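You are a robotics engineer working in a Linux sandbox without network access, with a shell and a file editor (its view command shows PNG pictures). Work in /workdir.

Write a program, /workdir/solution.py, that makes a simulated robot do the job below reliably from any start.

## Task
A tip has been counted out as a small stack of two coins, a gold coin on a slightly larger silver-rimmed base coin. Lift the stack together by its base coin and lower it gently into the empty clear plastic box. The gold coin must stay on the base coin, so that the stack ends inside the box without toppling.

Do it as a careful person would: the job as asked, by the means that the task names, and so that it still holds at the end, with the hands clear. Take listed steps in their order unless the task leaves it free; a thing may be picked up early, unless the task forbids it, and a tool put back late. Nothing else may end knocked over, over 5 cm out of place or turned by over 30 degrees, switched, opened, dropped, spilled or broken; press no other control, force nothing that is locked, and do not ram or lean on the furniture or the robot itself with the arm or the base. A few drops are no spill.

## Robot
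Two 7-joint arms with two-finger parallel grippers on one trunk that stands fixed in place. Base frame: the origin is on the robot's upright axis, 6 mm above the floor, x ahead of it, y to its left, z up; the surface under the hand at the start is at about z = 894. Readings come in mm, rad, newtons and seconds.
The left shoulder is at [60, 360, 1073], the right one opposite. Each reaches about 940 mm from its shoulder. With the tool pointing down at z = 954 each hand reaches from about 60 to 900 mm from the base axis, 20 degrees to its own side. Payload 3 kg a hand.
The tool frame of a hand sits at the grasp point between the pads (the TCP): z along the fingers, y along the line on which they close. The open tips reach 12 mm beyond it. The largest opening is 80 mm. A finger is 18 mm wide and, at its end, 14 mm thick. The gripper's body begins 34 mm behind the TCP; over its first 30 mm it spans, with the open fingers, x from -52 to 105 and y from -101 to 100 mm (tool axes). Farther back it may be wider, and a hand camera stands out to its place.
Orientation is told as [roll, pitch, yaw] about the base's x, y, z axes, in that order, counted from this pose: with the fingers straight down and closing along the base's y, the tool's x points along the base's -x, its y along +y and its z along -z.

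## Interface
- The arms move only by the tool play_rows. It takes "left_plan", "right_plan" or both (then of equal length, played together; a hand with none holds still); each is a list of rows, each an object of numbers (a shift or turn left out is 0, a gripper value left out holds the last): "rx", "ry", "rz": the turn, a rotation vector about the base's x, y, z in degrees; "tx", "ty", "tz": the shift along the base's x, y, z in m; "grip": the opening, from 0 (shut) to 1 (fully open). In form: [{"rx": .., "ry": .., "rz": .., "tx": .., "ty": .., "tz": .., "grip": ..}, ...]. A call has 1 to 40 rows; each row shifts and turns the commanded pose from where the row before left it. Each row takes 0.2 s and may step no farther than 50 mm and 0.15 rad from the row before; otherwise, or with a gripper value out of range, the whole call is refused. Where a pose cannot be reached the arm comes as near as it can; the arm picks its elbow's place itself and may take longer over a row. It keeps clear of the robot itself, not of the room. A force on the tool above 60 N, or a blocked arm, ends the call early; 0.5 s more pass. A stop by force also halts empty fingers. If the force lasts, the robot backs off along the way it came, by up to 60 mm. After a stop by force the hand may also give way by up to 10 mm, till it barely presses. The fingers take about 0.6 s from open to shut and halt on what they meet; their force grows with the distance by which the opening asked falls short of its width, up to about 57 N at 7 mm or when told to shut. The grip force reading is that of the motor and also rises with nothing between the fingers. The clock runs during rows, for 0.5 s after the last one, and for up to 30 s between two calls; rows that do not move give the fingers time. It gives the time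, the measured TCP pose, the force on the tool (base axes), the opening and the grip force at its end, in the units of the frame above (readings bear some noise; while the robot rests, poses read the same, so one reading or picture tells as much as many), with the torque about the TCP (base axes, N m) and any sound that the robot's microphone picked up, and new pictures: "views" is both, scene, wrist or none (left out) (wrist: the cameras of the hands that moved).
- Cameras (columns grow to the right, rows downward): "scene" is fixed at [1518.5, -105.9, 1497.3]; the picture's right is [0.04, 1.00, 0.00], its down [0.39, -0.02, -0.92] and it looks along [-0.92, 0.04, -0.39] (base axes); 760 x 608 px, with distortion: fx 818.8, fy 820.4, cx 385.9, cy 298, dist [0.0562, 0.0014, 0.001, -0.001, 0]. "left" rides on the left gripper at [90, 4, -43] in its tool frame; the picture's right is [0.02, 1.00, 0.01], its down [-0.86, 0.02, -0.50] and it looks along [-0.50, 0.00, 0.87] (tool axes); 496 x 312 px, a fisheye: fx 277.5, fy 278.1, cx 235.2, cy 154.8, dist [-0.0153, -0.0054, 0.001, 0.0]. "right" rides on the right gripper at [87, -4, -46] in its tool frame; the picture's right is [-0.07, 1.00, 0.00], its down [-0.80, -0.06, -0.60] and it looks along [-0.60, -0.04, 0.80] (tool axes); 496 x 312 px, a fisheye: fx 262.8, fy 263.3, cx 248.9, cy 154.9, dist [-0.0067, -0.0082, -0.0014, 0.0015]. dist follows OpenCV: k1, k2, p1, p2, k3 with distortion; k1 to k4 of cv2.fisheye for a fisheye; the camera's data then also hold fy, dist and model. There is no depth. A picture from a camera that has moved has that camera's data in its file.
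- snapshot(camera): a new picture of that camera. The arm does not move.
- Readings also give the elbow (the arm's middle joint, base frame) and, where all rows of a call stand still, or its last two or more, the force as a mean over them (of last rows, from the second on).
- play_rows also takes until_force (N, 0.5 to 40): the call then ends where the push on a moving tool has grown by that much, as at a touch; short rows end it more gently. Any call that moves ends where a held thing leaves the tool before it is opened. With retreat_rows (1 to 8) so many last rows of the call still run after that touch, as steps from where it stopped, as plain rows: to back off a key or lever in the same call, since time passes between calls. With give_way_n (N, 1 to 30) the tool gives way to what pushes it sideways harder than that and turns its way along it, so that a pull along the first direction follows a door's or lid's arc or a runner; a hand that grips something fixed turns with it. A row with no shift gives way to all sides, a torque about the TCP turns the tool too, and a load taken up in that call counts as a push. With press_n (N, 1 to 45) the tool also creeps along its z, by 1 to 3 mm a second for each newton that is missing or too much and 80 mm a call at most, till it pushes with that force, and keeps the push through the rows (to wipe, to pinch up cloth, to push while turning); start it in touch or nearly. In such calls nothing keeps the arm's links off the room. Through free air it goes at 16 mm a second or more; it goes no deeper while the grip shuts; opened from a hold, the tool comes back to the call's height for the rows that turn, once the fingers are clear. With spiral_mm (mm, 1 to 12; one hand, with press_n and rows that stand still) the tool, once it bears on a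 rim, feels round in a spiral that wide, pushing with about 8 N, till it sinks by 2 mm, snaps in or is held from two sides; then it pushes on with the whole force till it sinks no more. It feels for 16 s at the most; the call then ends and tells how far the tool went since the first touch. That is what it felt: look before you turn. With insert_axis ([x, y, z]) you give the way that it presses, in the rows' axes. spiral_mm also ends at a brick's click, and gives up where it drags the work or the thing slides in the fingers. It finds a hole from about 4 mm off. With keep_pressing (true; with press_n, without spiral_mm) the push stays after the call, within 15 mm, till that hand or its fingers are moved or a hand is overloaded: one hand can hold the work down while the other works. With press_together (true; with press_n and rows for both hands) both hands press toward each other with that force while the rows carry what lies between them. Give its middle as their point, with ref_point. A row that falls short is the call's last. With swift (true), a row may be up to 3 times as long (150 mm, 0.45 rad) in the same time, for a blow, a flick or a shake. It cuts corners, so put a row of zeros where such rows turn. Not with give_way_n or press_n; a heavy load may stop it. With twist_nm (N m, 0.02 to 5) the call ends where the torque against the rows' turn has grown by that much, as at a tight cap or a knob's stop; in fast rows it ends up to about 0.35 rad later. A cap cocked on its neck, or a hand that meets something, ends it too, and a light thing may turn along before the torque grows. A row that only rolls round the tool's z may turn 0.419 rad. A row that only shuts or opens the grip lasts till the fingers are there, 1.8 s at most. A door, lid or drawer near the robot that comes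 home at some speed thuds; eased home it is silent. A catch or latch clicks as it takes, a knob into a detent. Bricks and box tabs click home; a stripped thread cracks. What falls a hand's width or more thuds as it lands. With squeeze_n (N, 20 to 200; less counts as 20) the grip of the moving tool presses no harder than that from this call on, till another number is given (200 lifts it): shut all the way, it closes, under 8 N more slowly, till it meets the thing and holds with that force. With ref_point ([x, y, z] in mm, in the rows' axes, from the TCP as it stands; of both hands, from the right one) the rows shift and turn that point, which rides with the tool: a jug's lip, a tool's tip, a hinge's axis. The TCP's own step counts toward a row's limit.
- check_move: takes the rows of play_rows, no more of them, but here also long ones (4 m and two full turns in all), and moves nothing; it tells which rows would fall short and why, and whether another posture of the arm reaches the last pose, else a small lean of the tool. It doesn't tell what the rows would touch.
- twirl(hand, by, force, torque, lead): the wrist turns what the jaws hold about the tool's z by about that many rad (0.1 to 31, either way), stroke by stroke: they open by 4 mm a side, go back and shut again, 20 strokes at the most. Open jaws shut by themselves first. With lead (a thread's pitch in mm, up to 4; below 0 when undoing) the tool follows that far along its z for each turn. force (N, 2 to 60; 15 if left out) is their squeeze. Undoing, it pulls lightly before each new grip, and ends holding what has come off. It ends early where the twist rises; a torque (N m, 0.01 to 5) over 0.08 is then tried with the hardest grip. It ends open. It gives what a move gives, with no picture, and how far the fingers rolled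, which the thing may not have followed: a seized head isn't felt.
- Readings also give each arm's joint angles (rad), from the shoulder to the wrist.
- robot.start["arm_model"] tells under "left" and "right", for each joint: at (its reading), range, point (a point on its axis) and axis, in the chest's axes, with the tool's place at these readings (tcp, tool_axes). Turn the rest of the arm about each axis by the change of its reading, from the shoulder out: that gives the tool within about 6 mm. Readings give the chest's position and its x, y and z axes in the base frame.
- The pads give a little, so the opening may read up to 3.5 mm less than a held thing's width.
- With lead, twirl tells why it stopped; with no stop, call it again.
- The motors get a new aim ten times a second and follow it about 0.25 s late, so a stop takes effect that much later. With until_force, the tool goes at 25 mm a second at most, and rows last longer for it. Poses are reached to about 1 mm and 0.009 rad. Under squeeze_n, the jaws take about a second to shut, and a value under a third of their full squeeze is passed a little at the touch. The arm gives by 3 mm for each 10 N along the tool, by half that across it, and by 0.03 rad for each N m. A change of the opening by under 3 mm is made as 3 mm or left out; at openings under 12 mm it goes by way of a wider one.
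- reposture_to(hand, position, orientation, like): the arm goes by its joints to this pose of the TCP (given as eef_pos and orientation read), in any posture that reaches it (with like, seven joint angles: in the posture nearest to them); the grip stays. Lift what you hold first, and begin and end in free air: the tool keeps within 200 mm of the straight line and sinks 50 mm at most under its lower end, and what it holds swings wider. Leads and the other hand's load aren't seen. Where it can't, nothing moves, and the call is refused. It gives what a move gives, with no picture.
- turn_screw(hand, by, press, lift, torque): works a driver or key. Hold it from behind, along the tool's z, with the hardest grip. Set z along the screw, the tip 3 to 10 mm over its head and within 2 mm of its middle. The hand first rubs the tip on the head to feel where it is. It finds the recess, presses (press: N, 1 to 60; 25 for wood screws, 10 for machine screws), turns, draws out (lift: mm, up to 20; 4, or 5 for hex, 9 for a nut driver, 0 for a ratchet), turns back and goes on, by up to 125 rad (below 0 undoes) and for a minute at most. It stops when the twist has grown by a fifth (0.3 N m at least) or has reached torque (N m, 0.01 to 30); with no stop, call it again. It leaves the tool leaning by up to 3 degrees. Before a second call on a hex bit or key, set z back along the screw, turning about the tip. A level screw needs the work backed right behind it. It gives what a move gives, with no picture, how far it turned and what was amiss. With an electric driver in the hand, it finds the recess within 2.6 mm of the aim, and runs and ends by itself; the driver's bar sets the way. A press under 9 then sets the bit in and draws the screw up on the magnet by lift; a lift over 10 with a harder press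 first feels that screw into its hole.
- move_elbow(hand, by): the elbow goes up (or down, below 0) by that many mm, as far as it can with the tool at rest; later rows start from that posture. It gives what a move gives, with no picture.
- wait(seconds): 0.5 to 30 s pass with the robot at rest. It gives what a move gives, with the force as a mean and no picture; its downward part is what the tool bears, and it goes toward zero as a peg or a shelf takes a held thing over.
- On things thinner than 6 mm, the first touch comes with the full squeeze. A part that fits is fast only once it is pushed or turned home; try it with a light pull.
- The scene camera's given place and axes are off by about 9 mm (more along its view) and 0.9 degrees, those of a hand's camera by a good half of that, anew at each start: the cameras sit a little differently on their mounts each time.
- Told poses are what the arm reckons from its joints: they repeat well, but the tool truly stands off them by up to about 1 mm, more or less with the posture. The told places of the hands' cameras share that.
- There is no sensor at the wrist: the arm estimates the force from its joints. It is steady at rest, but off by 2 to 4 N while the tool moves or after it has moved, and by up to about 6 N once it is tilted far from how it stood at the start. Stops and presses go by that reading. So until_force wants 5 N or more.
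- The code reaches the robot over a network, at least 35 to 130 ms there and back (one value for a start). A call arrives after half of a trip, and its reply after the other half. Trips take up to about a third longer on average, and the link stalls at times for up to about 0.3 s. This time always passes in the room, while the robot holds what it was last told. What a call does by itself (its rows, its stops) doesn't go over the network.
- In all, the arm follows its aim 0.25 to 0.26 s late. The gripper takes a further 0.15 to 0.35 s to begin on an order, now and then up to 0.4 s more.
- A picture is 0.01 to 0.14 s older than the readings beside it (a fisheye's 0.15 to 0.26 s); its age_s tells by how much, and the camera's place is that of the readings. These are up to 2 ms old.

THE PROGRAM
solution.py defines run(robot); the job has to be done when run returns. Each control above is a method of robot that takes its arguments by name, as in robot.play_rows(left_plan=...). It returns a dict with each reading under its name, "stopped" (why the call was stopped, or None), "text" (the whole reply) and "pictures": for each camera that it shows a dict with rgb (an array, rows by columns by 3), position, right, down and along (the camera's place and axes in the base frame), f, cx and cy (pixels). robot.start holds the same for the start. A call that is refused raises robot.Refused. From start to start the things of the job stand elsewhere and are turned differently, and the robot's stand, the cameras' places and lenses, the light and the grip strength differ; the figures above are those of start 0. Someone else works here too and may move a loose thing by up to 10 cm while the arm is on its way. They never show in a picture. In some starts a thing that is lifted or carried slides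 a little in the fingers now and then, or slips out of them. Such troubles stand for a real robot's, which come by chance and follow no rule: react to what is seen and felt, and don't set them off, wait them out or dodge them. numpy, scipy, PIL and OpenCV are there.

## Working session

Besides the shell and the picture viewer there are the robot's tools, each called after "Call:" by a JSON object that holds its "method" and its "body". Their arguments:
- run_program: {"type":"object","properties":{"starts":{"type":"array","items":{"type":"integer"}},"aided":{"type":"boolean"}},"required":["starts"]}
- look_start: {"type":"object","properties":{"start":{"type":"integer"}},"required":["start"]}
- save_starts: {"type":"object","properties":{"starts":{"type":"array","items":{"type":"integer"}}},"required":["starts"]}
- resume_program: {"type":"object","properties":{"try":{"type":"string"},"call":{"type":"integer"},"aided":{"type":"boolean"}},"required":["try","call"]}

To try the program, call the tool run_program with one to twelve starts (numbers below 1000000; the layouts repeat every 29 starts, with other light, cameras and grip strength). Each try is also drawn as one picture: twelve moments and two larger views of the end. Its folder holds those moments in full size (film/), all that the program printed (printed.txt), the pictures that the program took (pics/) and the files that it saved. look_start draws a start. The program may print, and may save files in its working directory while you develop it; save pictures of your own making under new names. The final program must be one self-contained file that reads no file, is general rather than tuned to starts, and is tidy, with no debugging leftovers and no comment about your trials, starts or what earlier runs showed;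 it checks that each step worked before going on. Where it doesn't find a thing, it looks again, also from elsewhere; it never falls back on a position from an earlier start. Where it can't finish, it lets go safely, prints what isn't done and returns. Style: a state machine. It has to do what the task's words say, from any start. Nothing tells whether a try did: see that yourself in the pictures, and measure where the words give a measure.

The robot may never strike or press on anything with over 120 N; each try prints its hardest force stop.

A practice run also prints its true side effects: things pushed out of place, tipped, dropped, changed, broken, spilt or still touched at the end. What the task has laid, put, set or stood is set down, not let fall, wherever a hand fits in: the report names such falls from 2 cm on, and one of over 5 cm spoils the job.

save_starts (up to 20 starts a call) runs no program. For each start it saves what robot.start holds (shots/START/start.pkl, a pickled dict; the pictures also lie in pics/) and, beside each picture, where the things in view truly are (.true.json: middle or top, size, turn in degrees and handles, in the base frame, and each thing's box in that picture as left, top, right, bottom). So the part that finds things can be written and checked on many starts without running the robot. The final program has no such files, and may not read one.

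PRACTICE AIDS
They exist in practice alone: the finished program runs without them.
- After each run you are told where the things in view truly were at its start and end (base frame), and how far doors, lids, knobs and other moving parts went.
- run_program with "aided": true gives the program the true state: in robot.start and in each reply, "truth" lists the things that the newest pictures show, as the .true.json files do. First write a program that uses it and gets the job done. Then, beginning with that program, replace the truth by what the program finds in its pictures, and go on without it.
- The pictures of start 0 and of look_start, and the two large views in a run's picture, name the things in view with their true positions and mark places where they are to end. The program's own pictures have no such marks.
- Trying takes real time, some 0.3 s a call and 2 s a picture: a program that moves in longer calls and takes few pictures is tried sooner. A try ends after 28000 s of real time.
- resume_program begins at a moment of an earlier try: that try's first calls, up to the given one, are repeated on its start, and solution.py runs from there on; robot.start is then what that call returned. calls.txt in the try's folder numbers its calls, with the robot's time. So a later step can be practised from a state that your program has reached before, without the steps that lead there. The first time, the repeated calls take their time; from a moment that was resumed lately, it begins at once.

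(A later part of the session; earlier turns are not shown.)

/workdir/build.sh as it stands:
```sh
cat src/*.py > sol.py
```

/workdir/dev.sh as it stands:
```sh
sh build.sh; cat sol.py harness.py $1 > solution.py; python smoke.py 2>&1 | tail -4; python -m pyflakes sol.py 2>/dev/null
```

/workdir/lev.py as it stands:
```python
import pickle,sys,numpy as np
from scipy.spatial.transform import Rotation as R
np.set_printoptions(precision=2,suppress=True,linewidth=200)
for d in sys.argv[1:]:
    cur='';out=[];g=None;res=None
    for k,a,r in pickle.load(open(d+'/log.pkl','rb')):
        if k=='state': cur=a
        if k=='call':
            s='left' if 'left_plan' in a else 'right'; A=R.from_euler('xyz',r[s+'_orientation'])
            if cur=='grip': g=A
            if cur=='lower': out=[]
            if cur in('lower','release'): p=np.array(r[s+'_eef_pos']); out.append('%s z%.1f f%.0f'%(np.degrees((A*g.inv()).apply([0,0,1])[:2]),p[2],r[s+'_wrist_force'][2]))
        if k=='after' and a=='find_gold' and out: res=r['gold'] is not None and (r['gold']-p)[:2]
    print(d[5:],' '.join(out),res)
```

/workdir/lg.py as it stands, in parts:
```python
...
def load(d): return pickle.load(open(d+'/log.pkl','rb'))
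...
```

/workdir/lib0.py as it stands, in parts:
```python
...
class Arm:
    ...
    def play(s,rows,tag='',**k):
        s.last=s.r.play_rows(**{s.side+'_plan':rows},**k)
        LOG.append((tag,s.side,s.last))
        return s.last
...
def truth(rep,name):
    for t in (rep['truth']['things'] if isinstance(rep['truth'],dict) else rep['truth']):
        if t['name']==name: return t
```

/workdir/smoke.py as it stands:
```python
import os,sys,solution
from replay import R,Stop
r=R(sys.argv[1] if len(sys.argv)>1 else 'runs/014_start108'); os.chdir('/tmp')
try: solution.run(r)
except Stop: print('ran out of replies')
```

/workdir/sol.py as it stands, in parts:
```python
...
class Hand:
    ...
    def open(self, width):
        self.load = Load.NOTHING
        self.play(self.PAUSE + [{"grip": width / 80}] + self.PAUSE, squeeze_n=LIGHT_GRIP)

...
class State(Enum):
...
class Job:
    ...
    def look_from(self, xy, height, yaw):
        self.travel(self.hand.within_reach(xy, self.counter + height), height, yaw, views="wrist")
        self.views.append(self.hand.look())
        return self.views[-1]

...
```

View /workdir/runs/035_start168/film.png

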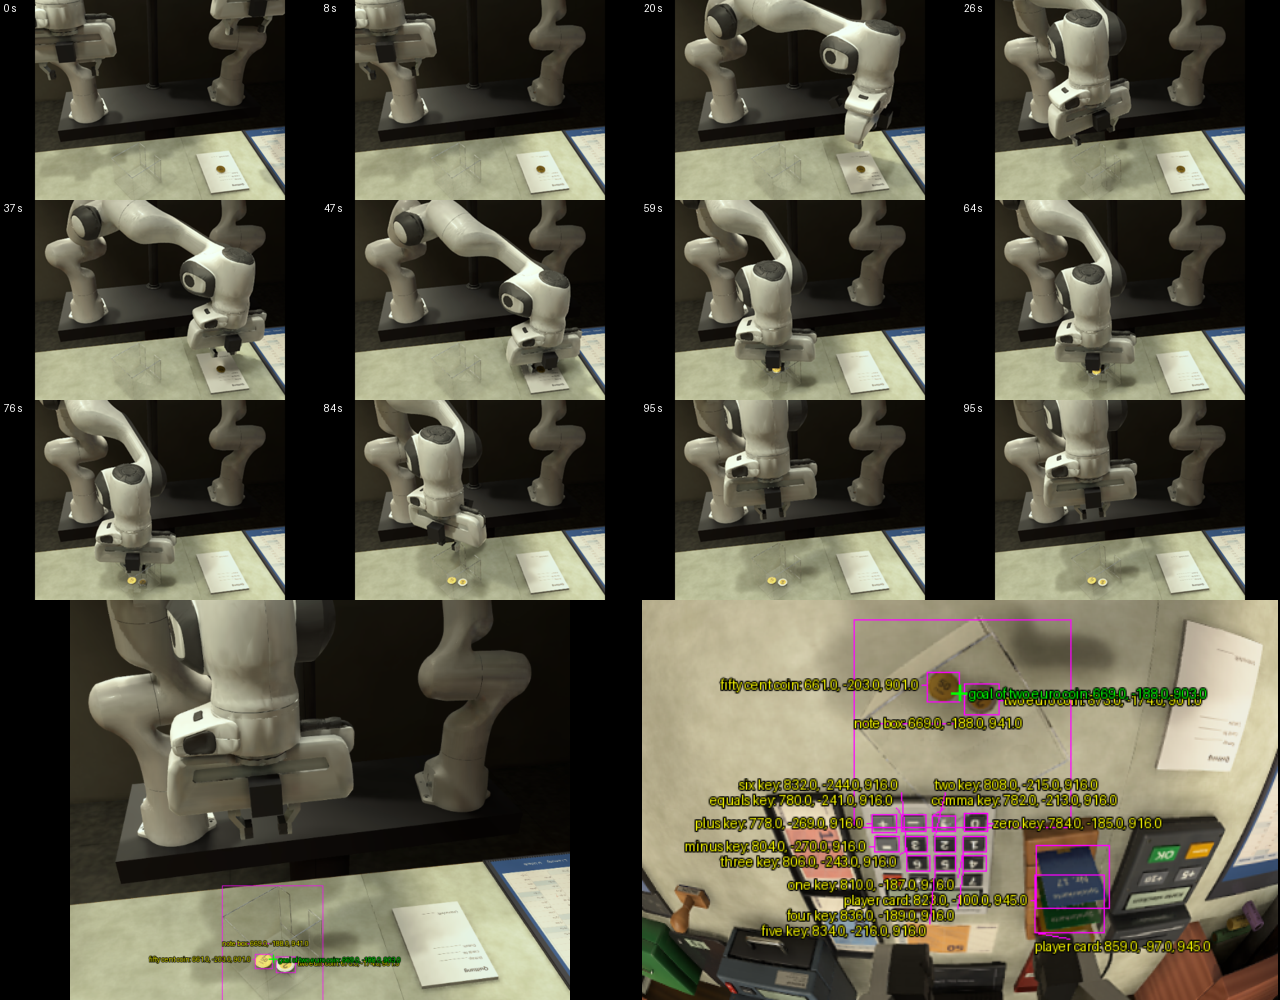

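View /workdir/runs/035_start163/film.png

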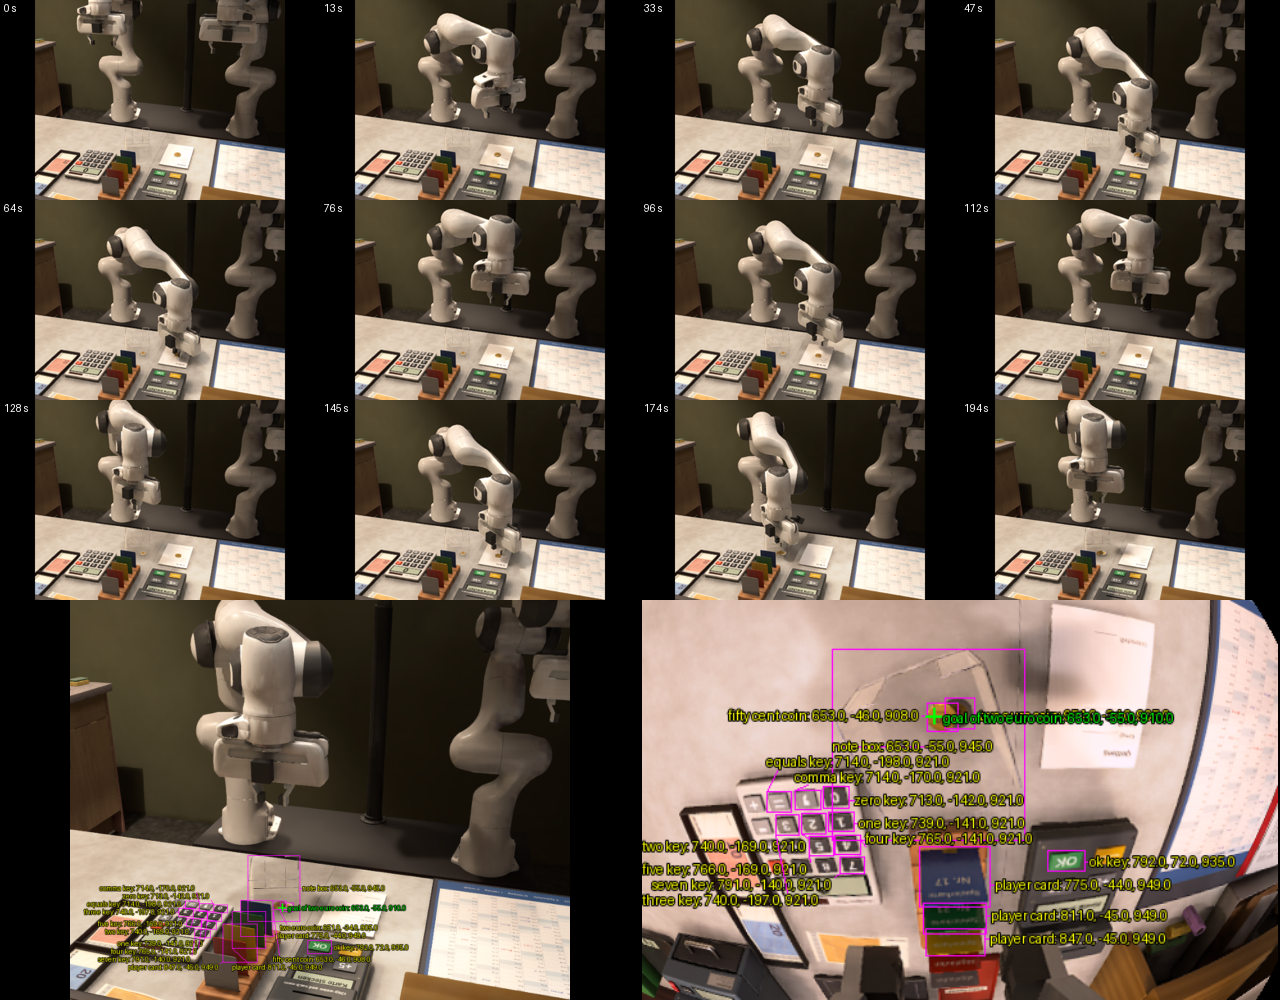

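```bash
cd /workdir && for s in 160 161 163 165 168; do python - <<E
t=[float(l.split()[1]) for l in open('runs/035_start$s/calls.txt') if l[0].isdigit()]
print($s,' '.join('%d:%.1f'%(i+2,b-a) for i,(a,b) in enumerate(zip(t,t[1:])) if 11<i<40))
E
done; cat lib0.py; cat harness.py; python - <<'E'
import cv2,numpy as np
ims=[]
for s,n in((160,'029_left'),(161,'029_right'),(163,'029_right'),(165,'028_left'),(168,'029_right'),(169,None)):
    import glob
    f='runs/035_start%d/pics/%s.png'%(s,n) if n else sorted(glob.glob('runs/035_start%d/pics/02[89]_*.png'%s))[0]
    im=cv2.imread(f); ims.append(cv2.resize(im[170:312,160:340],None,fx=2.3,fy=2.3,interpolation=cv2.INTER_CUBIC))
cv2.imwrite('/tmp/hov.png',np.vstack([np.hstack(ims[:3]),np.hstack(ims[3:])]))
E
```

```text
160 14:2.6 15:0.9 16:5.7 17:1.8 18:1.6 19:1.8 20:1.7 21:1.8 22:2.7 23:2.9 24:1.0 25:1.1 26:1.2 27:1.1 28:1.2 29:1.1 30:1.2 31:1.1 32:1.2 33:1.1 34:1.2 35:1.1 36:1.6 37:2.1 38:2.2 39:2.2 40:3.2 41:3.3
161 14:2.8 15:0.9 16:2.4 17:2.1 18:1.5 19:1.9 20:1.8 21:1.7 22:2.8 23:2.9 24:1.0 25:1.2 26:1.2 27:1.1 28:1.2 29:1.2 30:1.2 31:2.1 32:2.3 33:2.3 34:2.4 35:2.4 36:1.6 37:2.4 38:2.8 39:2.9 40:3.0 41:3.2
163 14:2.6 15:0.9 16:4.3 17:1.8 18:1.6 19:1.8 20:1.3 21:1.6 22:1.8 23:6.7 24:1.6 25:2.8 26:2.2 27:3.2 28:2.2 29:2.2 30:3.2 31:1.8 32:3.0 33:3.3 34:1.7 35:1.2 36:1.0 37:3.3 38:1.0 39:2.6 40:0.9 41:4.2
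165 14:2.8 15:1.0 16:3.3 17:1.8 18:1.6 19:1.8 20:1.6 21:1.5 22:2.7 23:3.1 24:0.9 25:1.2 26:1.2 27:1.2 28:1.1 29:1.2 30:1.2 31:1.1 32:1.2 33:1.2 34:1.2 35:1.1 36:1.6 37:2.2 38:2.2 39:2.5 40:1.6 41:3.4
168 14:2.6 15:1.0 16:5.2 17:1.9 18:1.6 19:1.8 20:1.8 21:1.7 22:2.7 23:2.9 24:1.0 25:1.1 26:1.2 27:1.2 28:1.1 29:1.2 30:1.2 31:1.2 32:1.1 33:1.2 34:1.2 35:1.8 36:2.1 37:2.3 38:3.1 39:3.4 40:3.1 41:3.1
import numpy as np, pickle, time
from scipy.spatial.transform import Rotation as Rot
LOG=[]
R0=np.diag([-1.,1,-1])
class Arm:
    def __init__(s,robot,side):
        s.r=robot; s.side=side; s.last=robot.start
    def g(s,k): return np.array(s.last[s.side+'_'+k])
    @property
    def pos(s): return s.g('eef_pos')
    @property
    def rot(s): return Rot.from_euler('xyz',s.g('orientation'))
    def play(s,rows,tag='',**k):
        s.last=s.r.play_rows(**{s.side+'_plan':rows},**k)
        LOG.append((tag,s.side,s.last))
        return s.last
    def go(s,p,rot=None,grip=None,step=40,hold=0,tag='',**k):
        d=np.array(p,float)-s.pos
        if rot is None: rv=np.zeros(3)
        else:
            if np.isscalar(rot): rot=Rot.from_euler('z',rot,degrees=True)
            rv=(rot*s.rot.inv()).as_rotvec()
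        n=int(max(1,np.ceil(np.linalg.norm(d)/step),np.ceil(np.linalg.norm(rv)/0.14)))
        n=min(n,40-hold)
        row=dict(zip(('tx','ty','tz','rx','ry','rz'),map(float,np.r_[d/1000/n,np.degrees(rv)/n])))
        if grip is not None: row['grip']=grip/80
        return s.play([dict(row) for _ in range(n)]+[{'tx':0.}]*hold,tag=tag+' ->'+str(np.round(p,1)),**k)
def truth(rep,name):
    for t in (rep['truth']['things'] if isinstance(rep['truth'],dict) else rep['truth']):
        if t['name']==name: return t


# ---- development harness (not part of the final program)
import pickle, traceback, time
def _wrap(job, log):
    for st in State:
        n = st.name.lower()
        if hasattr(job, n):
            def mk(f, n):
                def g():
                    log.append(('state', n, None))
                    try: return f()
                    finally:
                        h = job.hand
                        log.append(('after', n, dict(gold=job.gold and job.gold.place.copy(), base=job.base and job.base.place.copy(), box=job.box and (job.box.pose, job.box.score), counter=job.counter, side=h and h.side, mount=h and h.mount.copy(), pos=h and h.reading('eef_pos'), yaw=h and h.yaw, w=h and h.reading('grip_width'), t=h and h.reply['t'], hints=(list(job.coin_hints), list(job.box_hints)))))
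                return g
            setattr(job, n, mk(getattr(job, n), n))
class _Robot:
    def __init__(s, r, log): s.r, s.log, s.start, s.Refused = r, log, r.start, r.Refused
    def play_rows(s, **k):
        try: r = s.r.play_rows(**k)
        except s.Refused as e: print('REFUSED', e); raise
        s.log.append(('call', k, r)); return r
def run(robot):
    log = [('start', None, robot.start)]
    job = Job(_Robot(robot, log))
    if 'inject' in globals(): inject(job, log)
    _wrap(job, log)
    try: job.run()
    finally:
        pickle.dump(log, open('log.pkl', 'wb'))
        ab = dict(survey='S', decide='', find_gold='g', find_base='e', find_box='b', lift='U', hover='H', approach='A', grip='G', carry='C', lower='L', release='R', finish='F')
        print(''.join(ab.get(n, '[%s]' % n) for k, n, _ in log if k == 'state'))
```

View /tmp/hov.png

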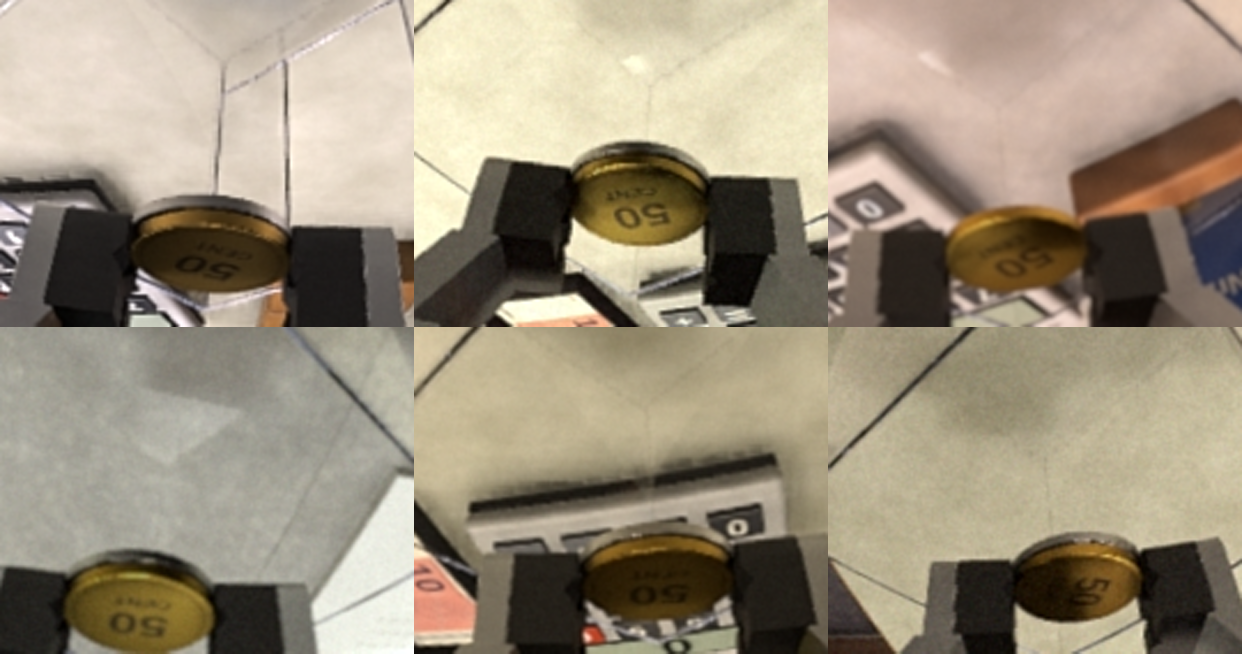

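```bash
cd /workdir && cat > inj_pics.py <<'E'
def inject(job, log):
    R = job.robot
    f = R.play_rows
    def g(**k):
        cur = [n for kk, n, _ in log if kk == 'state'][-1]
        if cur in ('grip', 'lift', 'lower', 'release'): k['views'] = 'wrist'
        return f(**k)
    R.play_rows = g
    rel = job.release
    def release():
        rel(); job.look_from(job.hand.xy, 135, job.hand.yaw); return State.END
    job.release = release
E
sh dev.sh inj_pics.py | tail -1
```

```text
ran out of replies
```

Call:
{"method": "run_program", "body": {"starts": [160,161,165,168], "aided": true}}

```text
start 160: the program ran to its end; ended at 89 s after 41 calls; force stops 0; side effects: none; picture: runs/036_start160/film.png
truly, at the start (base frame, mm): two euro coin middle [622.0, 108.0, 916.0], turned -85.0 degrees; note box middle [595.0, -53.0, 953.0], turned 39.0 degrees; fifty cent coin middle [622.0, 108.0, 918.0], turned -85.0 degrees; receipt pad middle [622.0, 108.0, 912.0], turned -85.0 degrees; zero key middle [751.0, -130.0, 928.0], slid to -0.0 (shut 0.0, open 2.0); comma key middle [758.0, -157.0, 928.0], slid to -0.0 (shut 0.0, open 2.0); equals key middle [765.0, -184.0, 928.0], slid to -0.0 (shut 0.0, open 2.0); plus key middle [772.0, -211.0, 928.0], slid to -0.0 (shut 0.0, open 2.0); one key middle [777.0, -123.0, 928.0], slid to -0.0 (shut 0.0, open 2.0); two key middle [783.0, -151.0, 928.0], slid to -0.0 (shut 0.0, open 2.0); three key middle [790.0, -178.0, 928.0], slid to -0.0 (shut 0.0, open 2.0); minus key middle [797.0, -205.0, 928.0], slid to -0.0 (shut 0.0, open 2.0); four key middle [802.0, -117.0, 928.0], slid to -0.0 (shut 0.0, open 2.0); five key middle [809.0, -144.0, 928.0], slid to -0.0 (shut 0.0, open 2.0);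 six key middle [815.0, -172.0, 928.0], slid to -0.0 (shut 0.0, open 2.0); pay out key middle [781.0, 147.0, 942.0], slid to -0.0 (shut 0.0, open 2.0)
truly, at the end (base frame, mm): two euro coin middle [531.0, -125.0, 913.0], turned -116.0 degrees; note box middle [530.0, -125.0, 953.0], turned 38.0 degrees; fifty cent coin middle [531.0, -125.0, 915.0], turned -110.0 degrees; zero key middle [751.0, -130.0, 928.0], slid to -0.0 (shut 0.0, open 2.0); comma key middle [758.0, -157.0, 928.0], slid to -0.0 (shut 0.0, open 2.0); equals key middle [765.0, -184.0, 928.0], slid to -0.0 (shut 0.0, open 2.0); one key middle [777.0, -123.0, 928.0], slid to -0.0 (shut 0.0, open 2.0); two key middle [783.0, -151.0, 928.0], slid to -0.0 (shut 0.0, open 2.0); plus key middle [772.0, -211.0, 928.0], slid to -0.0 (shut 0.0, open 2.0); receipt pad middle [622.0, 107.0, 912.0], turned -85.0 degrees; three key middle [790.0, -178.0, 928.0], slid to -0.0 (shut 0.0, open 2.0); four key middle [802.0, -117.0, 928.0], slid to -0.0 (shut 0.0, open 2.0); minus key middle [797.0, -205.0, 928.0], slid to -0.0 (shut 0.0, open 2.0); five key middle [809.0, -144.0, 928.0], slid to -0.0 (shut 0.0, open 2.0); player card middle [802.0, -3.0, 957.0], turned -94.0 degrees; six key middle [815.0, -172.0, 928.0], slid to -0.0 (shut 0.0, open 2.0)
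truly, parts that move: zero key slides from 0 (shut) to 2 (open) mm: -0 at the start, -0 to -0 on the way, -0 at the end; comma key slides from 0 (shut) to 2 (open) mm: -0 at the start, -0 to -0 on the way, -0 at the end; equals key slides from 0 (shut) to 2 (open) mm: -0 at the start, -0 to -0 on the way, -0 at the end; plus key slides from 0 (shut) to 2 (open) mm: -0 at the start, -0 to -0 on the way, -0 at the end; one key slides from 0 (shut) to 2 (open) mm: -0 at the start, -0 to -0 on the way, -0 at the end; two key slides from 0 (shut) to 2 (open) mm: -0 at the start, -0 to -0 on the way, -0 at the end; three key slides from 0 (shut) to 2 (open) mm: -0 at the start, -0 to -0 on the way, -0 at the end; minus key slides from 0 (shut) to 2 (open) mm: -0 at the start, -0 to -0 on the way, -0 at the end
Done: the coins lie stacked in the box.
SgbAGUCHCHLR

start 161: the program ran to its end; ended at 77 s after 35 calls; force stops 0; side effects: none; picture: runs/036_start161/film.png
truly, at the start (base frame, mm): two euro coin middle [693.0, 49.0, 910.0], turned -89.0 degrees; note box middle [627.0, -187.0, 947.0], turned 107.0 degrees; fifty cent coin middle [693.0, 49.0, 913.0], turned -89.0 degrees; receipt pad middle [693.0, 49.0, 906.0], turned -89.0 degrees
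truly, at the end (base frame, mm): two euro coin middle [628.0, -188.0, 907.0], turned -115.0 degrees; note box middle [628.0, -187.0, 947.0], turned 107.0 degrees; fifty cent coin middle [628.0, -187.0, 910.0], turned -115.0 degrees; player card middle [813.0, -90.0, 951.0], turned -90.0 degrees; comma key middle [831.0, -205.0, 923.0], slid to -0.0 (shut 0.0, open 2.0); zero key middle [832.0, -177.0, 923.0], slid to -0.0 (shut 0.0, open 2.0); equals key middle [830.0, -233.0, 923.0], slid to -0.0 (shut 0.0, open 2.0); plus key middle [828.0, -261.0, 923.0], slid to -0.0 (shut 0.0, open 2.0); player card middle [849.0, -90.0, 951.0], turned -90.0 degrees; two key middle [857.0, -206.0, 923.0], slid to -0.0 (shut 0.0, open 2.0); one key middle [858.0, -178.0, 923.0], slid to -0.0 (shut 0.0, open 2.0); three key middle [856.0, -234.0, 923.0], slid to -0.0 (shut 0.0, open 2.0); minus key middle [854.0, -262.0, 923.0], slid to -0.0 (shut 0.0, open 2.0); receipt pad middle [693.0, 49.0, 906.0], turned -89.0 degrees; five key middle [883.0, -207.0, 923.0], slid to -0.0 (shut 0.0, open 2.0); four key middle [884.0, -179.0, 923.0], slid to -0.0 (shut 0.0, open 2.0)
truly, parts that move: ok key slides from 0 (shut) to 2 (open) mm: -0 at the start, -0 to -0 on the way, -0 at the end; pay out key slides from 0 (shut) to 2 (open) mm: -0 at the start, -0 to -0 on the way, -0 at the end; plus ten key slides from 0 (shut) to 2 (open) mm: -0 at the start, -0 to -0 on the way, -0 at the end; plus five key slides from 0 (shut) to 2 (open) mm: -0 at the start, -0 to -0 on the way, -0 at the end; zero key slides from 0 (shut) to 2 (open) mm: -0 at the start, -0 to -0 on the way, -0 at the end; one key slides from 0 (shut) to 2 (open) mm: -0 at the start, -0 to -0 on the way, -0 at the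 end; comma key slides from 0 (shut) to 2 (open) mm: -0 at the start, -0 to -0 on the way, -0 at the end; equals key slides from 0 (shut) to 2 (open) mm: -0 at the start, -0 to -0 on the way, -0 at the end
Done: the coins lie stacked in the box.
SgbAGUCHLR

start 165: the program ran to its end; ended at 68 s after 29 calls; force stops 0; side effects: none; picture: runs/036_start165/film.png
truly, at the start (base frame, mm): two euro coin middle [645.0, 29.0, 902.0], turned -95.0 degrees; note box middle [514.0, -107.0, 939.0], turned -128.0 degrees; fifty cent coin middle [645.0, 29.0, 904.0], turned -95.0 degrees; receipt pad middle [645.0, 29.0, 898.0], turned -95.0 degrees
truly, at the end (base frame, mm): two euro coin middle [575.0, -183.0, 899.0], turned -90.0 degrees; note box middle [576.0, -183.0, 939.0], turned -128.0 degrees; fifty cent coin middle [575.0, -183.0, 901.0], turned -90.0 degrees; player card middle [759.0, -120.0, 942.0], turned -103.0 degrees; zero key middle [754.0, -230.0, 914.0], slid to -0.0 (shut 0.0, open 2.0); comma key middle [752.0, -258.0, 914.0], slid to -0.0 (shut 0.0, open 2.0); equals key middle [749.0, -286.0, 914.0], slid to -0.0 (shut 0.0, open 2.0); one key middle [780.0, -232.0, 914.0], slid to -0.0 (shut 0.0, open 2.0); player card middle [794.0, -128.0, 942.0], turned -103.0 degrees; plus key middle [747.0, -313.0, 914.0], slid to -0.0 (shut 0.0, open 2.0); two key middle [778.0, -260.0, 914.0], slid to -0.0 (shut 0.0, open 2.0); three key middle [775.0, -288.0, 914.0], slid to -0.0 (shut 0.0, open 2.0); receipt pad middle [645.0, 28.0, 898.0], turned -95.0 degrees; four key middle [806.0, -235.0, 914.0], slid to -0.0 (shut 0.0, open 2.0); minus key middle [772.0, -316.0, 914.0], slid to -0.0 (shut 0.0, open 2.0);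 five key middle [804.0, -262.0, 914.0], slid to -0.0 (shut 0.0, open 2.0)
truly, parts that move: ok key slides from 0 (shut) to 2 (open) mm: -0 at the start, -0 to -0 on the way, -0 at the end; pay out key slides from 0 (shut) to 2 (open) mm: -0 at the start, -0 to -0 on the way, -0 at the end; plus ten key slides from 0 (shut) to 2 (open) mm: -0 at the start, -0 to -0 on the way, -0 at the end; plus five key slides from 0 (shut) to 2 (open) mm: -0 at the start, -0 to -0 on the way, -0 at the end; zero key slides from 0 (shut) to 2 (open) mm: -0 at the start, -0 to -0 on the way, -0 at the end; one key slides from 0 (shut) to 2 (open) mm: -0 at the start, -0 to -0 on the way, -0 at the end; comma key slides from 0 (shut) to 2 (open) mm: -0 at the start, -0 to -0 on the way, -0 at the end; equals key slides from 0 (shut) to 2 (open) mm: -0 at the start, -0 to -0 on the way, -0 at the end
Done: the coins lie stacked in the box.
SgbAGUCHCHLR

start 168: the program ran to its end; ended at 70 s after 30 calls; force stops 0; side effects: none; picture: runs/036_start168/film.png
truly, at the start (base frame, mm): two euro coin middle [674.0, 51.0, 904.0], turned -93.0 degrees; note box middle [669.0, -188.0, 941.0], turned 120.0 degrees; plus key middle [778.0, -269.0, 916.0], slid to -0.0 (shut 0.0, open 2.0); equals key middle [780.0, -241.0, 916.0], slid to -0.0 (shut 0.0, open 2.0); comma key middle [782.0, -213.0, 916.0], slid to -0.0 (shut 0.0, open 2.0); minus key middle [804.0, -270.0, 916.0], slid to -0.0 (shut 0.0, open 2.0); three key middle [806.0, -243.0, 916.0], slid to -0.0 (shut 0.0, open 2.0); zero key middle [784.0, -185.0, 916.0], slid to -0.0 (shut 0.0, open 2.0); two key middle [808.0, -215.0, 916.0], slid to -0.0 (shut 0.0, open 2.0); times key middle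 [830.0, -272.0, 916.0], slid to -0.0 (shut 0.0, open 2.0); six key middle [832.0, -244.0, 916.0], slid to -0.0 (shut 0.0, open 2.0); one key middle [810.0, -187.0, 916.0], slid to -0.0 (shut 0.0, open 2.0); ten euro banknote middle [821.0, -355.0, 902.0], its own corners [[757.0, -387.0, 901.0], [884.0, -390.0, 901.0], [885.0, -323.0, 901.0], [759.0, -321.0, 901.0]], 100% lying open; five key middle [834.0, -216.0, 916.0], slid to -0.0 (shut 0.0, open 2.0); clear key middle [856.0, -274.0, 916.0], slid to -0.0 (shut 0.0, open 2.0); nine key middle [858.0, -246.0, 916.0], slid to -0.0 (shut 0.0, open 2.0)
truly, at the end (base frame, mm): two euro coin middle [668.0, -187.0, 901.0], turned -103.0 degrees; note box middle [669.0, -188.0, 941.0], turned 120.0 degrees; fifty cent coin middle [673.0, -174.0, 903.0], turned -103.0 degrees; zero key middle [784.0, -185.0, 916.0], slid to -0.0 (shut 0.0, open 2.0); comma key middle [782.0, -213.0, 916.0], slid to -0.0 (shut 0.0, open 2.0); equals key middle [780.0, -241.0, 916.0], slid to -0.0 (shut 0.0, open 2.0); plus key middle [778.0, -269.0, 916.0], slid to -0.0 (shut 0.0, open 2.0); one key middle [810.0, -187.0, 916.0], slid to -0.0 (shut 0.0, open 2.0); two key middle [808.0, -215.0, 916.0], slid to -0.0 (shut 0.0, open 2.0); three key middle [806.0, -243.0, 916.0], slid to -0.0 (shut 0.0, open 2.0); minus key middle [804.0, -270.0, 916.0], slid to -0.0 (shut 0.0, open 2.0); player card middle [823.0, -100.0, 945.0], turned -86.0 degrees; four key middle [836.0, -189.0, 916.0], slid to -0.0 (shut 0.0, open 2.0); five key middle [834.0, -216.0, 916.0], slid to -0.0 (shut 0.0, open 2.0); six key middle [832.0, -244.0, 916.0], slid to -0.0 (shut 0.0, open 2.0); times key middle [830.0, -272.0, 916.0], slid to -0.0 (shut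 0.0, open 2.0)
truly, parts that move: plus key slides from 0 (shut) to 2 (open) mm: -0 at the start, -0 to -0 on the way, -0 at the end; equals key slides from 0 (shut) to 2 (open) mm: -0 at the start, -0 to -0 on the way, -0 at the end; comma key slides from 0 (shut) to 2 (open) mm: -0 at the start, -0 to -0 on the way, -0 at the end; minus key slides from 0 (shut) to 2 (open) mm: -0 at the start, -0 to -0 on the way, -0 at the end; three key slides from 0 (shut) to 2 (open) mm: -0 at the start, -0 to -0 on the way, -0 at the end; zero key slides from 0 (shut) to 2 (open) mm: -0 at the start, -0 to -0 on the way, -0 at the end; two key slides from 0 (shut) to 2 (open) mm: -0 at the start, -0 to -0 on the way, -0 at the end; times key slides from 0 (shut) to 2 (open) mm: -0 at the start, -0 to -0 on the way, -0 at the end
Done: the coins lie stacked in the box.
SgbAGUCHLR
```

```bash
cd /workdir && cp sol.py solution.py; cat > lev2.py <<'E'
import pickle,sys,numpy as np
from lib0 import truth
from scipy.spatial.transform import Rotation as R
np.set_printoptions(precision=2,suppress=True,linewidth=200)
for d in sys.argv[1:]:
    print(d); cur='';g=None;q0=None
    for k,a,r in pickle.load(open(d+'/log.pkl','rb')):
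        if k=='state': cur=a
        if k=='call' and cur in('grip','lift','hover','lower','release'):
            s='left' if 'left_plan' in a else 'right'; A=R.from_euler('xyz',r[s+'_orientation'])
            if cur=='grip': g=A
            p=np.array(r[s+'_eef_pos']); T=''
            for n in('two euro coin','fifty cent coin','note box'):
                t=r.get('truth') and truth(r,n)
                if t: T+=' %s%s t%g'%(n[0],(np.array(t['centre'])-p).round(1) if n[0]!='n' else '',t['tilt'])
            print(cur[:3],np.degrees((A*g.inv()).apply([0,0,1])[:2]),'z%.1f f%.0f w%.1f F%.0f'%(p[2],r[s+'_wrist_force'][2],r[s+'_grip_width'],r[s+'_grip_force']),T)
E
python lev2.py runs/036_start168 runs/036_start160; python lev.py runs/036_start161 runs/036_start165
```

```text
runs/036_start168
gri [0. 0.] z915.3 f-0 w40.0 F0  t[  1.    0.1 -11.3] t0 f[ 1.   0.1 -9.3] t0 n t0
gri [0. 0.] z915.2 f-0 w40.0 F0  t[ -0.1   0.3 -11.2] t0 f[-0.1  0.3 -9.2] t0 n t0
gri [0. 0.] z915.3 f-0 w24.5 F22  t[ -0.1   0.3 -11.3] t0 f[-0.1  0.3 -9.3] t0 n t0
lif [ 0.46 -0.12] z1012.4 f-1 w24.1 F22  t[  0.3  -0.1 -11.4] t1 f[ 0.3 -0.1 -9.4] t1 n t0
hov [0.2  0.37] z1012.6 f0 w24.1 F22  t[  0.8  -0.7 -11.6] t0 f[ 0.8 -0.7 -8.6] t0 n t0
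low [ 0.54 -0.23] z958.9 f-1 w24.1 F22  t[ -0.2  -0.6 -10.9] t1 f[-0.2 -0.6 -8.9] t1 n t0
low [ 0.56 -0.12] z951.1 f1 w24.1 F22  t[  0.7  -0.4 -11.1] t1 f[ 0.7 -0.4 -9.1] t1 n t0
rel [ 0.54 -0.23] z951.2 f1 w24.1 F22  t[  0.6  -0.4 -11.2] t1 f[ 0.6 -0.4 -9.2] t1 n t0
rel [ 0.09 -0.14] z951.1 f0 w24.1 F23  t[  0.7  -0.4 -11.1] t0 f[ 0.7 -0.4 -9.1] t0 n t0
rel [ 0.09 -0.14] z951.1 f-0 w24.1 F22  t[  0.7  -0.4 -11.1] t0 f[ 0.7 -0.4 -9.1] t0 n t0
rel [ 0.09 -0.14] z951.1 f0 w24.1 F22  t[  0.7  -0.4 -11.1] t0 f[ 0.7 -0.4 -9.1] t0 n t0
rel [ 0.09 -0.14] z951.1 f-0 w24.1 F22  t[  0.7  -0.4 -11.1] t0 f[ 0.7 -0.4 -9.1] t0 n t0
rel [ 0.09 -0.14] z951.1 f0 w30.2 F0  t[  0.7   0.6 -50.1] t0 f[  5.7  13.6 -48.1] t10 n t0
rel [0.08 0.39] z1034.8 f-1 w30.2 F0  t[   0.9    0.3 -133.8] t0 f[   5.9   13.3 -131.8] t10 n t0
runs/036_start160
gri [0. 0.] z927.1 f2 w40.0 F0  t[  0.6   0.7 -11.1] t0 f[ 0.6  0.7 -9.1] t0 n t0
gri [0. 0.] z927.0 f1 w40.0 F0  t[  1.    0.7 -11. ] t0 f[ 1.   0.7 -9. ] t0 n t0
gri [0. 0.] z927.2 f1 w23.5 F54  t[  1.    0.7 -11.2] t0 f[ 1.   0.7 -9.2] t0 n t0
lif [0. 0.] z1020.1 f-2 w23.5 F54  t[  0.8   0.3 -11.1] t0 f[ 0.8  1.3 -8.1] t0 n t0
hov [ 0.04 -0.23] z1021.5 f-0 w23.5 F55  t[  1.2   0.7 -11.5] t0 f[ 1.2  0.7 -8.5] t0 n t0
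hov [-0.02 -0.23] z1020.7 f1 w23.5 F54  t[  1.4  -0.1 -10.7] t0 f[ 1.4 -0.1 -8.7] t0 n t0
low [-0.02 -0.23] z969.7 f1 w23.5 F54  t[  1.    0.4 -10.7] t0 f[ 1.   0.4 -8.7] t0 n t0
low [-0.02 -0.23] z962.5 f0 w23.5 F54  t[  0.9  -0.4 -10.5] t0 f[ 0.9  0.6 -8.5] t0 n t0
rel [-0.02 -0.23] z962.5 f1 w23.5 F54  t[  0.9  -0.3 -10.5] t0 f[ 1.9  0.7 -8.5] t0 n t0
rel [-0.02 -0.23] z962.5 f0 w23.5 F54  t[  0.9  -0.3 -10.5] t0 f[ 1.9  0.7 -8.5] t0 n t0
rel [-0.21  0.19] z962.8 f0 w23.5 F54  t[  0.9  -0.4 -10.8] t0 f[ 1.9  0.6 -8.8] t0 n t0
rel [-0.21  0.19] z962.8 f0 w23.5 F54  t[  0.9  -0.4 -10.8] t0 f[ 1.9  0.6 -8.8] t0 n t0
rel [0.3  0.14] z963.0 f0 w23.5 F54  t[  0.9  -0.3 -11. ] t1 f[ 1.9  0.7 -9. ] t1 n t0
rel [0.31 0.26] z963.0 f0 w23.5 F54  t[  0.9  -0.3 -11. ] t1 f[ 1.9 -0.3 -9. ] t1 n t0
rel [-0.04 -0.34] z962.5 f-1 w23.5 F54  t[  1.1   0.5 -10.5] t0 f[ 1.1  0.5 -8.5] t0 n t0
rel [-0.04 -0.34] z962.5 f-0 w23.5 F54  t[  1.1   0.4 -10.5] t0 f[ 1.1  0.4 -8.5] t0 n t0
rel [-0.22  0.14] z962.6 f-0 w23.5 F54  t[  1.1   0.3 -10.6] t0 f[ 1.1  0.3 -8.6] t0 n t0
rel [-0.22  0.14] z962.6 f-0 w23.5 F54  t[  1.1   0.3 -10.6] t0 f[ 1.1  0.3 -8.6] t0 n t0
rel [0.3  0.14] z962.8 f2 w23.5 F54  t[  1.1   0.3 -10.8] t0 f[ 1.1  0.3 -8.8] t0 n t0
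rel [0.3  0.14] z962.8 f1 w23.5 F54  t[  1.1   0.3 -10.8] t0 f[ 1.1  0.3 -8.8] t0 n t0
rel [-0.23 -0.03] z962.8 f1 w29.9 F0  t[  1.2  -0.8 -49.8] t0 f[  1.2  -0.8 -47.8] t0 n t0
rel [ 0.36 -0.38] z1043.8 f-1 w29.9 F0  t[   1.1   -0.7 -130.8] t0 f[   1.1   -0.7 -128.8] t0 n t0
036_start161 [ 0.15 -0.08] z957.5 f-1 [ 0.15 -0.08] z957.4 f-2 [ 0.15 -0.08] z957.5 f-2 [ 0.15 -0.08] z957.5 f-2 [-0.03  0.33] z957.7 f-2 [-0.03  0.33] z957.7 f-1 [ 0.21 -0.1 ] z957.6 f-2 [ 0.21 -0.1 ] z957.6 f-2 [-0.33 -0.16] z957.5 f-1 [-0.33 -0.16] z957.5 f-1 [ 0.15 -0.08] z957.5 f-2 [ 0.15 -0.08] z957.5 f-1 [-0.03  0.46] z1039.8 f-2 None
036_start165 [ 0.41 -0.07] z948.4 f-2 [0.4  0.04] z948.4 f-1 [0.4  0.04] z948.4 f-2 [-0.06 -0.01] z948.4 f-2 [-0.06 -0.01] z948.4 f-1 [-0.06 -0.01] z1031.8 f-2 None
```

```bash
cd /workdir && python - <<'E'
import pickle,glob,numpy as np,collections
np.set_printoptions(precision=2,suppress=True,linewidth=200)
D=collections.defaultdict(list); S=collections.defaultdict(list)
for d in sorted(glob.glob('runs/0[123]*')):
    try: L=pickle.load(open(d+'/drops.pkl','rb'))
    except Exception: continue
    for l in L:
        try:
            c,p,off=l[:3]
            if p['w']>23.3 and np.hypot(*p['off'])<3.2 and p['zc']>5:
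                D[d[5:8]+' '+c].append(np.hypot(*off)); S[d[5:]].append((p['z'],np.hypot(*off),np.hypot(*p.get('after',(0,0))),'on=' in c))
        except Exception as e: pass
print('; '.join('%s n%d %d/%d/%d'%(k,len(v),*[(np.array(v)>t).sum() for t in(2.5,6,12.5)]) for k,v in D.items()))
per=np.arange(.3,4,.01); P=np.zeros(len(per)); n=0
for k,v in S.items():
    v=np.array(v); v=v[(v[:,2]<1)&(v[:,3]==0)&(abs(v[:,0]-51)<4)]
    if len(v)<40: continue
    y=np.log(v[:,1]+1); y=(y-y.mean())/y.std(); n+=1
    p=np.abs(np.exp(2j*np.pi*v[:,0][None]/per[:,None])@y)**2/len(y); P+=p
    print(k,len(v),'>6: %.2f'%(v[:,1]>6).mean(),'best period %.2f power %.1f'%(per[p.argmax()],p.max()))
o=np.argsort(-P)[:5]; print(n,per[o],P[o])
E
```

```text
025 mid n16 7/5/4; 026 on=wall n66 24/7/1; 026 hand=right n94 32/13/9; 026 on=pad n78 1/0/0; 027 t=0 sq=20 n64 20/10/7; 027 t=0 sq=55 n67 20/11/3; 027 t=0.4 sq=20 n32 12/9/3; 027 t=0.4 sq=55 n34 12/5/0; 027 t=2 n30 25/20/11; 028 sq=20 n1 1/0/0; 029 sq=20 n27 14/7/3; 029 up=0.5 n25 9/5/2; 029 sq=200 op=60 n28 10/4/3; 029 op=27.5 n28 9/6/2; 029 sq=0 n28 4/1/0; 029 up=-1.5 n28 8/6/1; 029 up=1.0 n12 4/2/2; 030 sq=-24.4 n125 27/10/2; 030 sq=-24.4 op=60 n63 16/9/3; 030 sq=-25.2 n19 10/7/4; 030 sq=55 ease=22.0 n61 22/12/8; 031 sq=55 n113 28/12/6; 031 sq=-24.4 n130 36/13/5; 031 sq=55 ease=1 n109 31/11/5; 031 sq=-22.5 n112 28/16/3
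027_start6474 116 >6: 0.11 best period 0.44 power 3.7
027_start6503 79 >6: 0.28 best period 0.42 power 2.7
029_start6474 108 >6: 0.17 best period 0.43 power 2.8
029_start6503 68 >6: 0.19 best period 0.39 power 2.6
030_start123 54 >6: 0.15 best period 3.99 power 2.1
030_start6474 106 >6: 0.09 best period 1.19 power 4.6
030_start6503 108 >6: 0.19 best period 0.48 power 2.9
031_start6445 135 >6: 0.04 best period 0.51 power 4.5
031_start6474 143 >6: 0.12 best period 2.33 power 6.1
031_start6503 186 >6: 0.16 best period 0.61 power 2.2
10 [0.82 0.83 0.81 0.84 0.8 ] [14.6  14.54 14.48 14.33 14.21]
```

```bash
cd /workdir && cat > cmd.py <<'E'
import pickle,sys,numpy as np
from scipy.spatial.transform import Rotation as R
f=lambda v:'['+' '.join('%3.0f'%x for x in v)+']'
for d in sys.argv[1:]:
    L=pickle.load(open(d+'/log.pkl','rb')); print(d); cur=''
    C={s:R.from_euler('xyz',L[0][2][s+'_orientation']) for s in('left','right')}
    for k,a,r in L:
        if k=='state': cur=a
        if k=='call':
            s='left' if 'left_plan' in a else 'right'; A=R.from_euler('xyz',r[s+'_orientation']); tot=np.zeros(6)
            for w in a[s+'_plan']:
                v=np.array([w.get(x,0) for x in('rx','ry','rz','tx','ty','tz')],float); tot+=v
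                C[s]=R.from_rotvec(v[:3],degrees=True)*C[s]
            t=lambda X:(lambda n:1000*np.array([-n[1],n[0]]))(X.apply([0,0,1.]))
            print(cur[:7].ljust(7),'ask',f(np.radians(tot[:3])*1000),'d%3.0f'%(1000*np.linalg.norm(tot[3:])),'cmd',f(t(C[s])),'is',f(t(A)),'S' if r['stopped'] else '')
E
mv cmd.py att.py; python att.py runs/032_start135 | head -34; python att.py runs/036_start160 | head -42
```

```text
runs/032_start135
survey  ask [  2   0  -1] d318 cmd [ -0   0] is [ -2  -2] 
find_go ask [  0   0   0] d366 cmd [ -0   0] is [ -2   0] 
find_go ask [  2   0 700] d 40 cmd [  2   1] is [ -5   3] 
find_go ask [  5  -3 -1400] d 56 cmd [ -0  -6] is [  1  -3] 
find_go ask [ -1   3 1497] d  0 cmd [  3  -1] is [  4   1] 
find_bo ask [ -4  -1 -1194] d267 cmd [ -2  -0] is [ -0   0] 
find_bo ask [  0   0 793] d 33 cmd [ -1  -2] is [  3  -2] 
find_bo ask [ -3   2   0] d  1 cmd [ -4   0] is [-10   0] 
find_bo ask [ 10  -0 -800] d161 cmd [  4  -4] is [  2  -3] 
find_bo ask [ -2   3 808] d160 cmd [  2   1] is [ -1  -4] 
approac ask [  1   4 -406] d251 cmd [  4   3] is [ -0   0] 
approac ask [  0   0   0] d  0 cmd [  4   3] is [  2   0] 
approac ask [ -2   0   0] d  4 cmd [  2   3] is [  2   0] 
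approac ask [  0   0   0] d  0 cmd [  2   3] is [  2   0] 
approac ask [ -2   0   0] d 61 cmd [  0   3] is [ -0   0] 
approac ask [  0   0   0] d  0 cmd [  0   3] is [  2   0] 
approac ask [ -2   0   0] d 44 cmd [ -2   3] is [  2   0] 
approac ask [  0   0   0] d  0 cmd [ -2   3] is [  2   0] 
grip    ask [ -2   0   0] d 37 cmd [ -4   3] is [ -3   7] S
grip    ask [  3  -7   0] d 23 cmd [ -1  -4] is [ -0   0] S
grip    ask [  0   0   0] d  0 cmd [ -1  -4] is [ -0   0] 
lift    ask [  0   0   0] d 96 cmd [ -1  -4] is [  2   0] 
carry   ask [ -2   0 -314] d168 cmd [ -4  -3] is [ -7  -5] 
hover   ask [  7   5   2] d 79 cmd [  3   2] is [  5   3] 
lower   ask [ -5  -3   0] d 52 cmd [ -2  -0] is [ -3  -2] 
lower   ask [  3   2   0] d 13 cmd [  1   2] is [ -2   1] S
release ask [  2  -1  26] d  0 cmd [  3   1] is [ -2   1] 
release ask [  0   0   0] d  0 cmd [  3   1] is [ -2   1] 
find_go ask [  2  -1 284] d179 cmd [  4   2] is [  1   5] 
find_go ask [ -1  -5 703] d 40 cmd [  4  -0] is [  4   6] 
find_go ask [ -4  -6 -1400] d 55 cmd [ -6  -1] is [ -7  -2] 
find_go ask [  7   2 1500] d  0 cmd [ -1   1] is [ -2   2] 
find_bo ask [  2  -2 -1199] d 65 cmd [ -0  -2] is [ -3  -3] 
runs/036_start160
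survey  ask [  0   0   2] d318 cmd [ -0   0] is [  3  -0] 
find_go ask [ -0  -2   2] d203 cmd [ -0   0] is [  0   2] 
find_go ask [ -0  -2 702] d 40 cmd [  1  -2] is [  2   1] 
find_go ask [ -2  -1 -1405] d 56 cmd [ -2   1] is [ -1  -2] 
find_go ask [  1   2 1503] d  2 cmd [ -2  -1] is [ -1  -4] 
find_bo ask [  1   4 -1199] d178 cmd [  3   2] is [  6   1] 
find_bo ask [ -6  -1 800] d 30 cmd [ -3  -1] is [ -2  -1] 
find_bo ask [  2   1   0] d  1 cmd [ -1  -0] is [ -2  -1] 
find_bo ask [  2   1 -800] d105 cmd [  1  -0] is [ -1  -2] 
find_bo ask [  1   2 794] d104 cmd [  0   2] is [ -2   4] 
approac ask [  2  -4  60] d163 cmd [  2  -1] is [  4  -0] 
approac ask [  0   0   0] d  0 cmd [  2  -1] is [  5   0] 
approac ask [ -5  -0   0] d  4 cmd [ -4  -2] is [ -3  -1] 
approac ask [  0   0   0] d  0 cmd [ -4  -2] is [ -3  -1] 
approac ask [  3   1   0] d 55 cmd [ -1  -0] is [ -3  -1] 
approac ask [  0   0   0] d  0 cmd [ -1  -0] is [ -3  -1] 
approac ask [  3   1   0] d 36 cmd [  2   1] is [ -3  -1] 
approac ask [  0   0   0] d  0 cmd [  2   1] is [ -3  -1] 
grip    ask [  3   1   0] d 35 cmd [  4   2] is [  5   0] S
grip    ask [ -5  -0   0] d 12 cmd [ -1   2] is [ -2  -1] S
grip    ask [  0   0   0] d  0 cmd [ -1   2] is [ -2  -1] 
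lift    ask [  2   1   0] d 94 cmd [  1   3] is [ -2  -1] 
carry   ask [  2   1 -525] d 68 cmd [  4   2] is [ -0   0] 
hover   ask [  0   0  -4] d 94 cmd [  4   2] is [  2   1] 
hover   ask [ -2  -1 -32] d 97 cmd [  2   1] is [  2  -0] 
lower   ask [ -2   0   0] d 51 cmd [  0   1] is [  2  -0] 
lower   ask [ -2   0   0] d 14 cmd [ -2   1] is [  2  -0] S
release ask [  0   0   0] d  0 cmd [ -2   1] is [  2  -0] 
release ask [ -2   0   0] d  0 cmd [ -4   2] is [  2  -0] 
release ask [ -2   0   0] d  0 cmd [ -6   2] is [ -5  -3] 
release ask [  2   2   0] d  0 cmd [ -4   4] is [ -5  -3] 
release ask [  2   2   0] d  0 cmd [ -3   5] is [ -4   5] 
release ask [  1  -3   0] d  0 cmd [ -1   3] is [ -6   6] 
release ask [  2  -3   0] d  0 cmd [  1   0] is [  4  -0] 
release ask [ -3   0   0] d  0 cmd [ -2   0] is [  4  -0] 
release ask [ -3   0   0] d  0 cmd [ -5   1] is [ -4  -4] 
release ask [  1   2   0] d  0 cmd [ -4   3] is [ -4  -4] 
release ask [  1   2   0] d  0 cmd [ -3   4] is [ -4   5] 
release ask [  1  -3   0] d  0 cmd [ -1   2] is [ -4   5] 
release ask [  0   0   0] d  0 cmd [ -1   2] is [ -1  -4] 
release ask [  1   4   0] d 81 cmd [  0   6] is [  5   7] 
```

```bash
cd /workdir && cat lib0.py - > solution.py <<'E'
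def run(robot):
    rng=np.random.default_rng(1); out=[]
    Z={'tx':0.}
    for side,sg in(('right',-1),('left',1)):
        a=Arm(robot,side); 
        if out: a.last=last
        def do(tag,rows,**k):
            r=a.play(rows,**k); out.append((side,tag,rows,{k:v for k,v in r.items() if k.startswith(side)}))
        def mv(tag,p,yaw,extra=(0,0),**k):
            d=np.array(p)-a.pos; dy=yaw-np.degrees(a.g('orientation')[2]); n=int(max(np.linalg.norm(d)/40,abs(dy)/8))+1
            do(tag,[dict(tx=d[0]/1000/n,ty=d[1]/1000/n,tz=d[2]/1000/n,rz=dy/n,rx=extra[0]/n,ry=extra[1]/n)]*n,**k)
        rp=lambda:[rng.uniform(520,690),sg*rng.uniform(60,260),rng.uniform(1060,1120)]
        for i in range(25): mv('A',rp(),rng.uniform(-50,50))
        for i in range(8): do('S',[{'tz':-.002*(-1)**i}]*3,until_force=5)
        for i in range(30): do('B',[{'rx':.06 if i<15 else -.06},Z])
        for i in range(25):
            v=rng.normal(0,.2,2); do('C',[{'rx':1.5,'ry':1.5},Z,{'rx':-1.5+v[0],'ry':-1.5+v[1]},Z,Z])
        for i in range(30):
            v=rng.normal(0,.2,2)+(-1)**i*1.0; do('D',[{'rx':v[0],'ry':v[1]},Z,Z])
        for i in range(25):
            v=rng.normal(0,.15,2); do('E',[{'rx':v[0],'ry':v[1],'rz':7.*(-1)**i},Z,Z])
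        mv('P',[380,sg*480,1250],0); last=a.last
    pickle.dump(out,open('arm.pkl','wb'))
E
```

```text
(no output)
```

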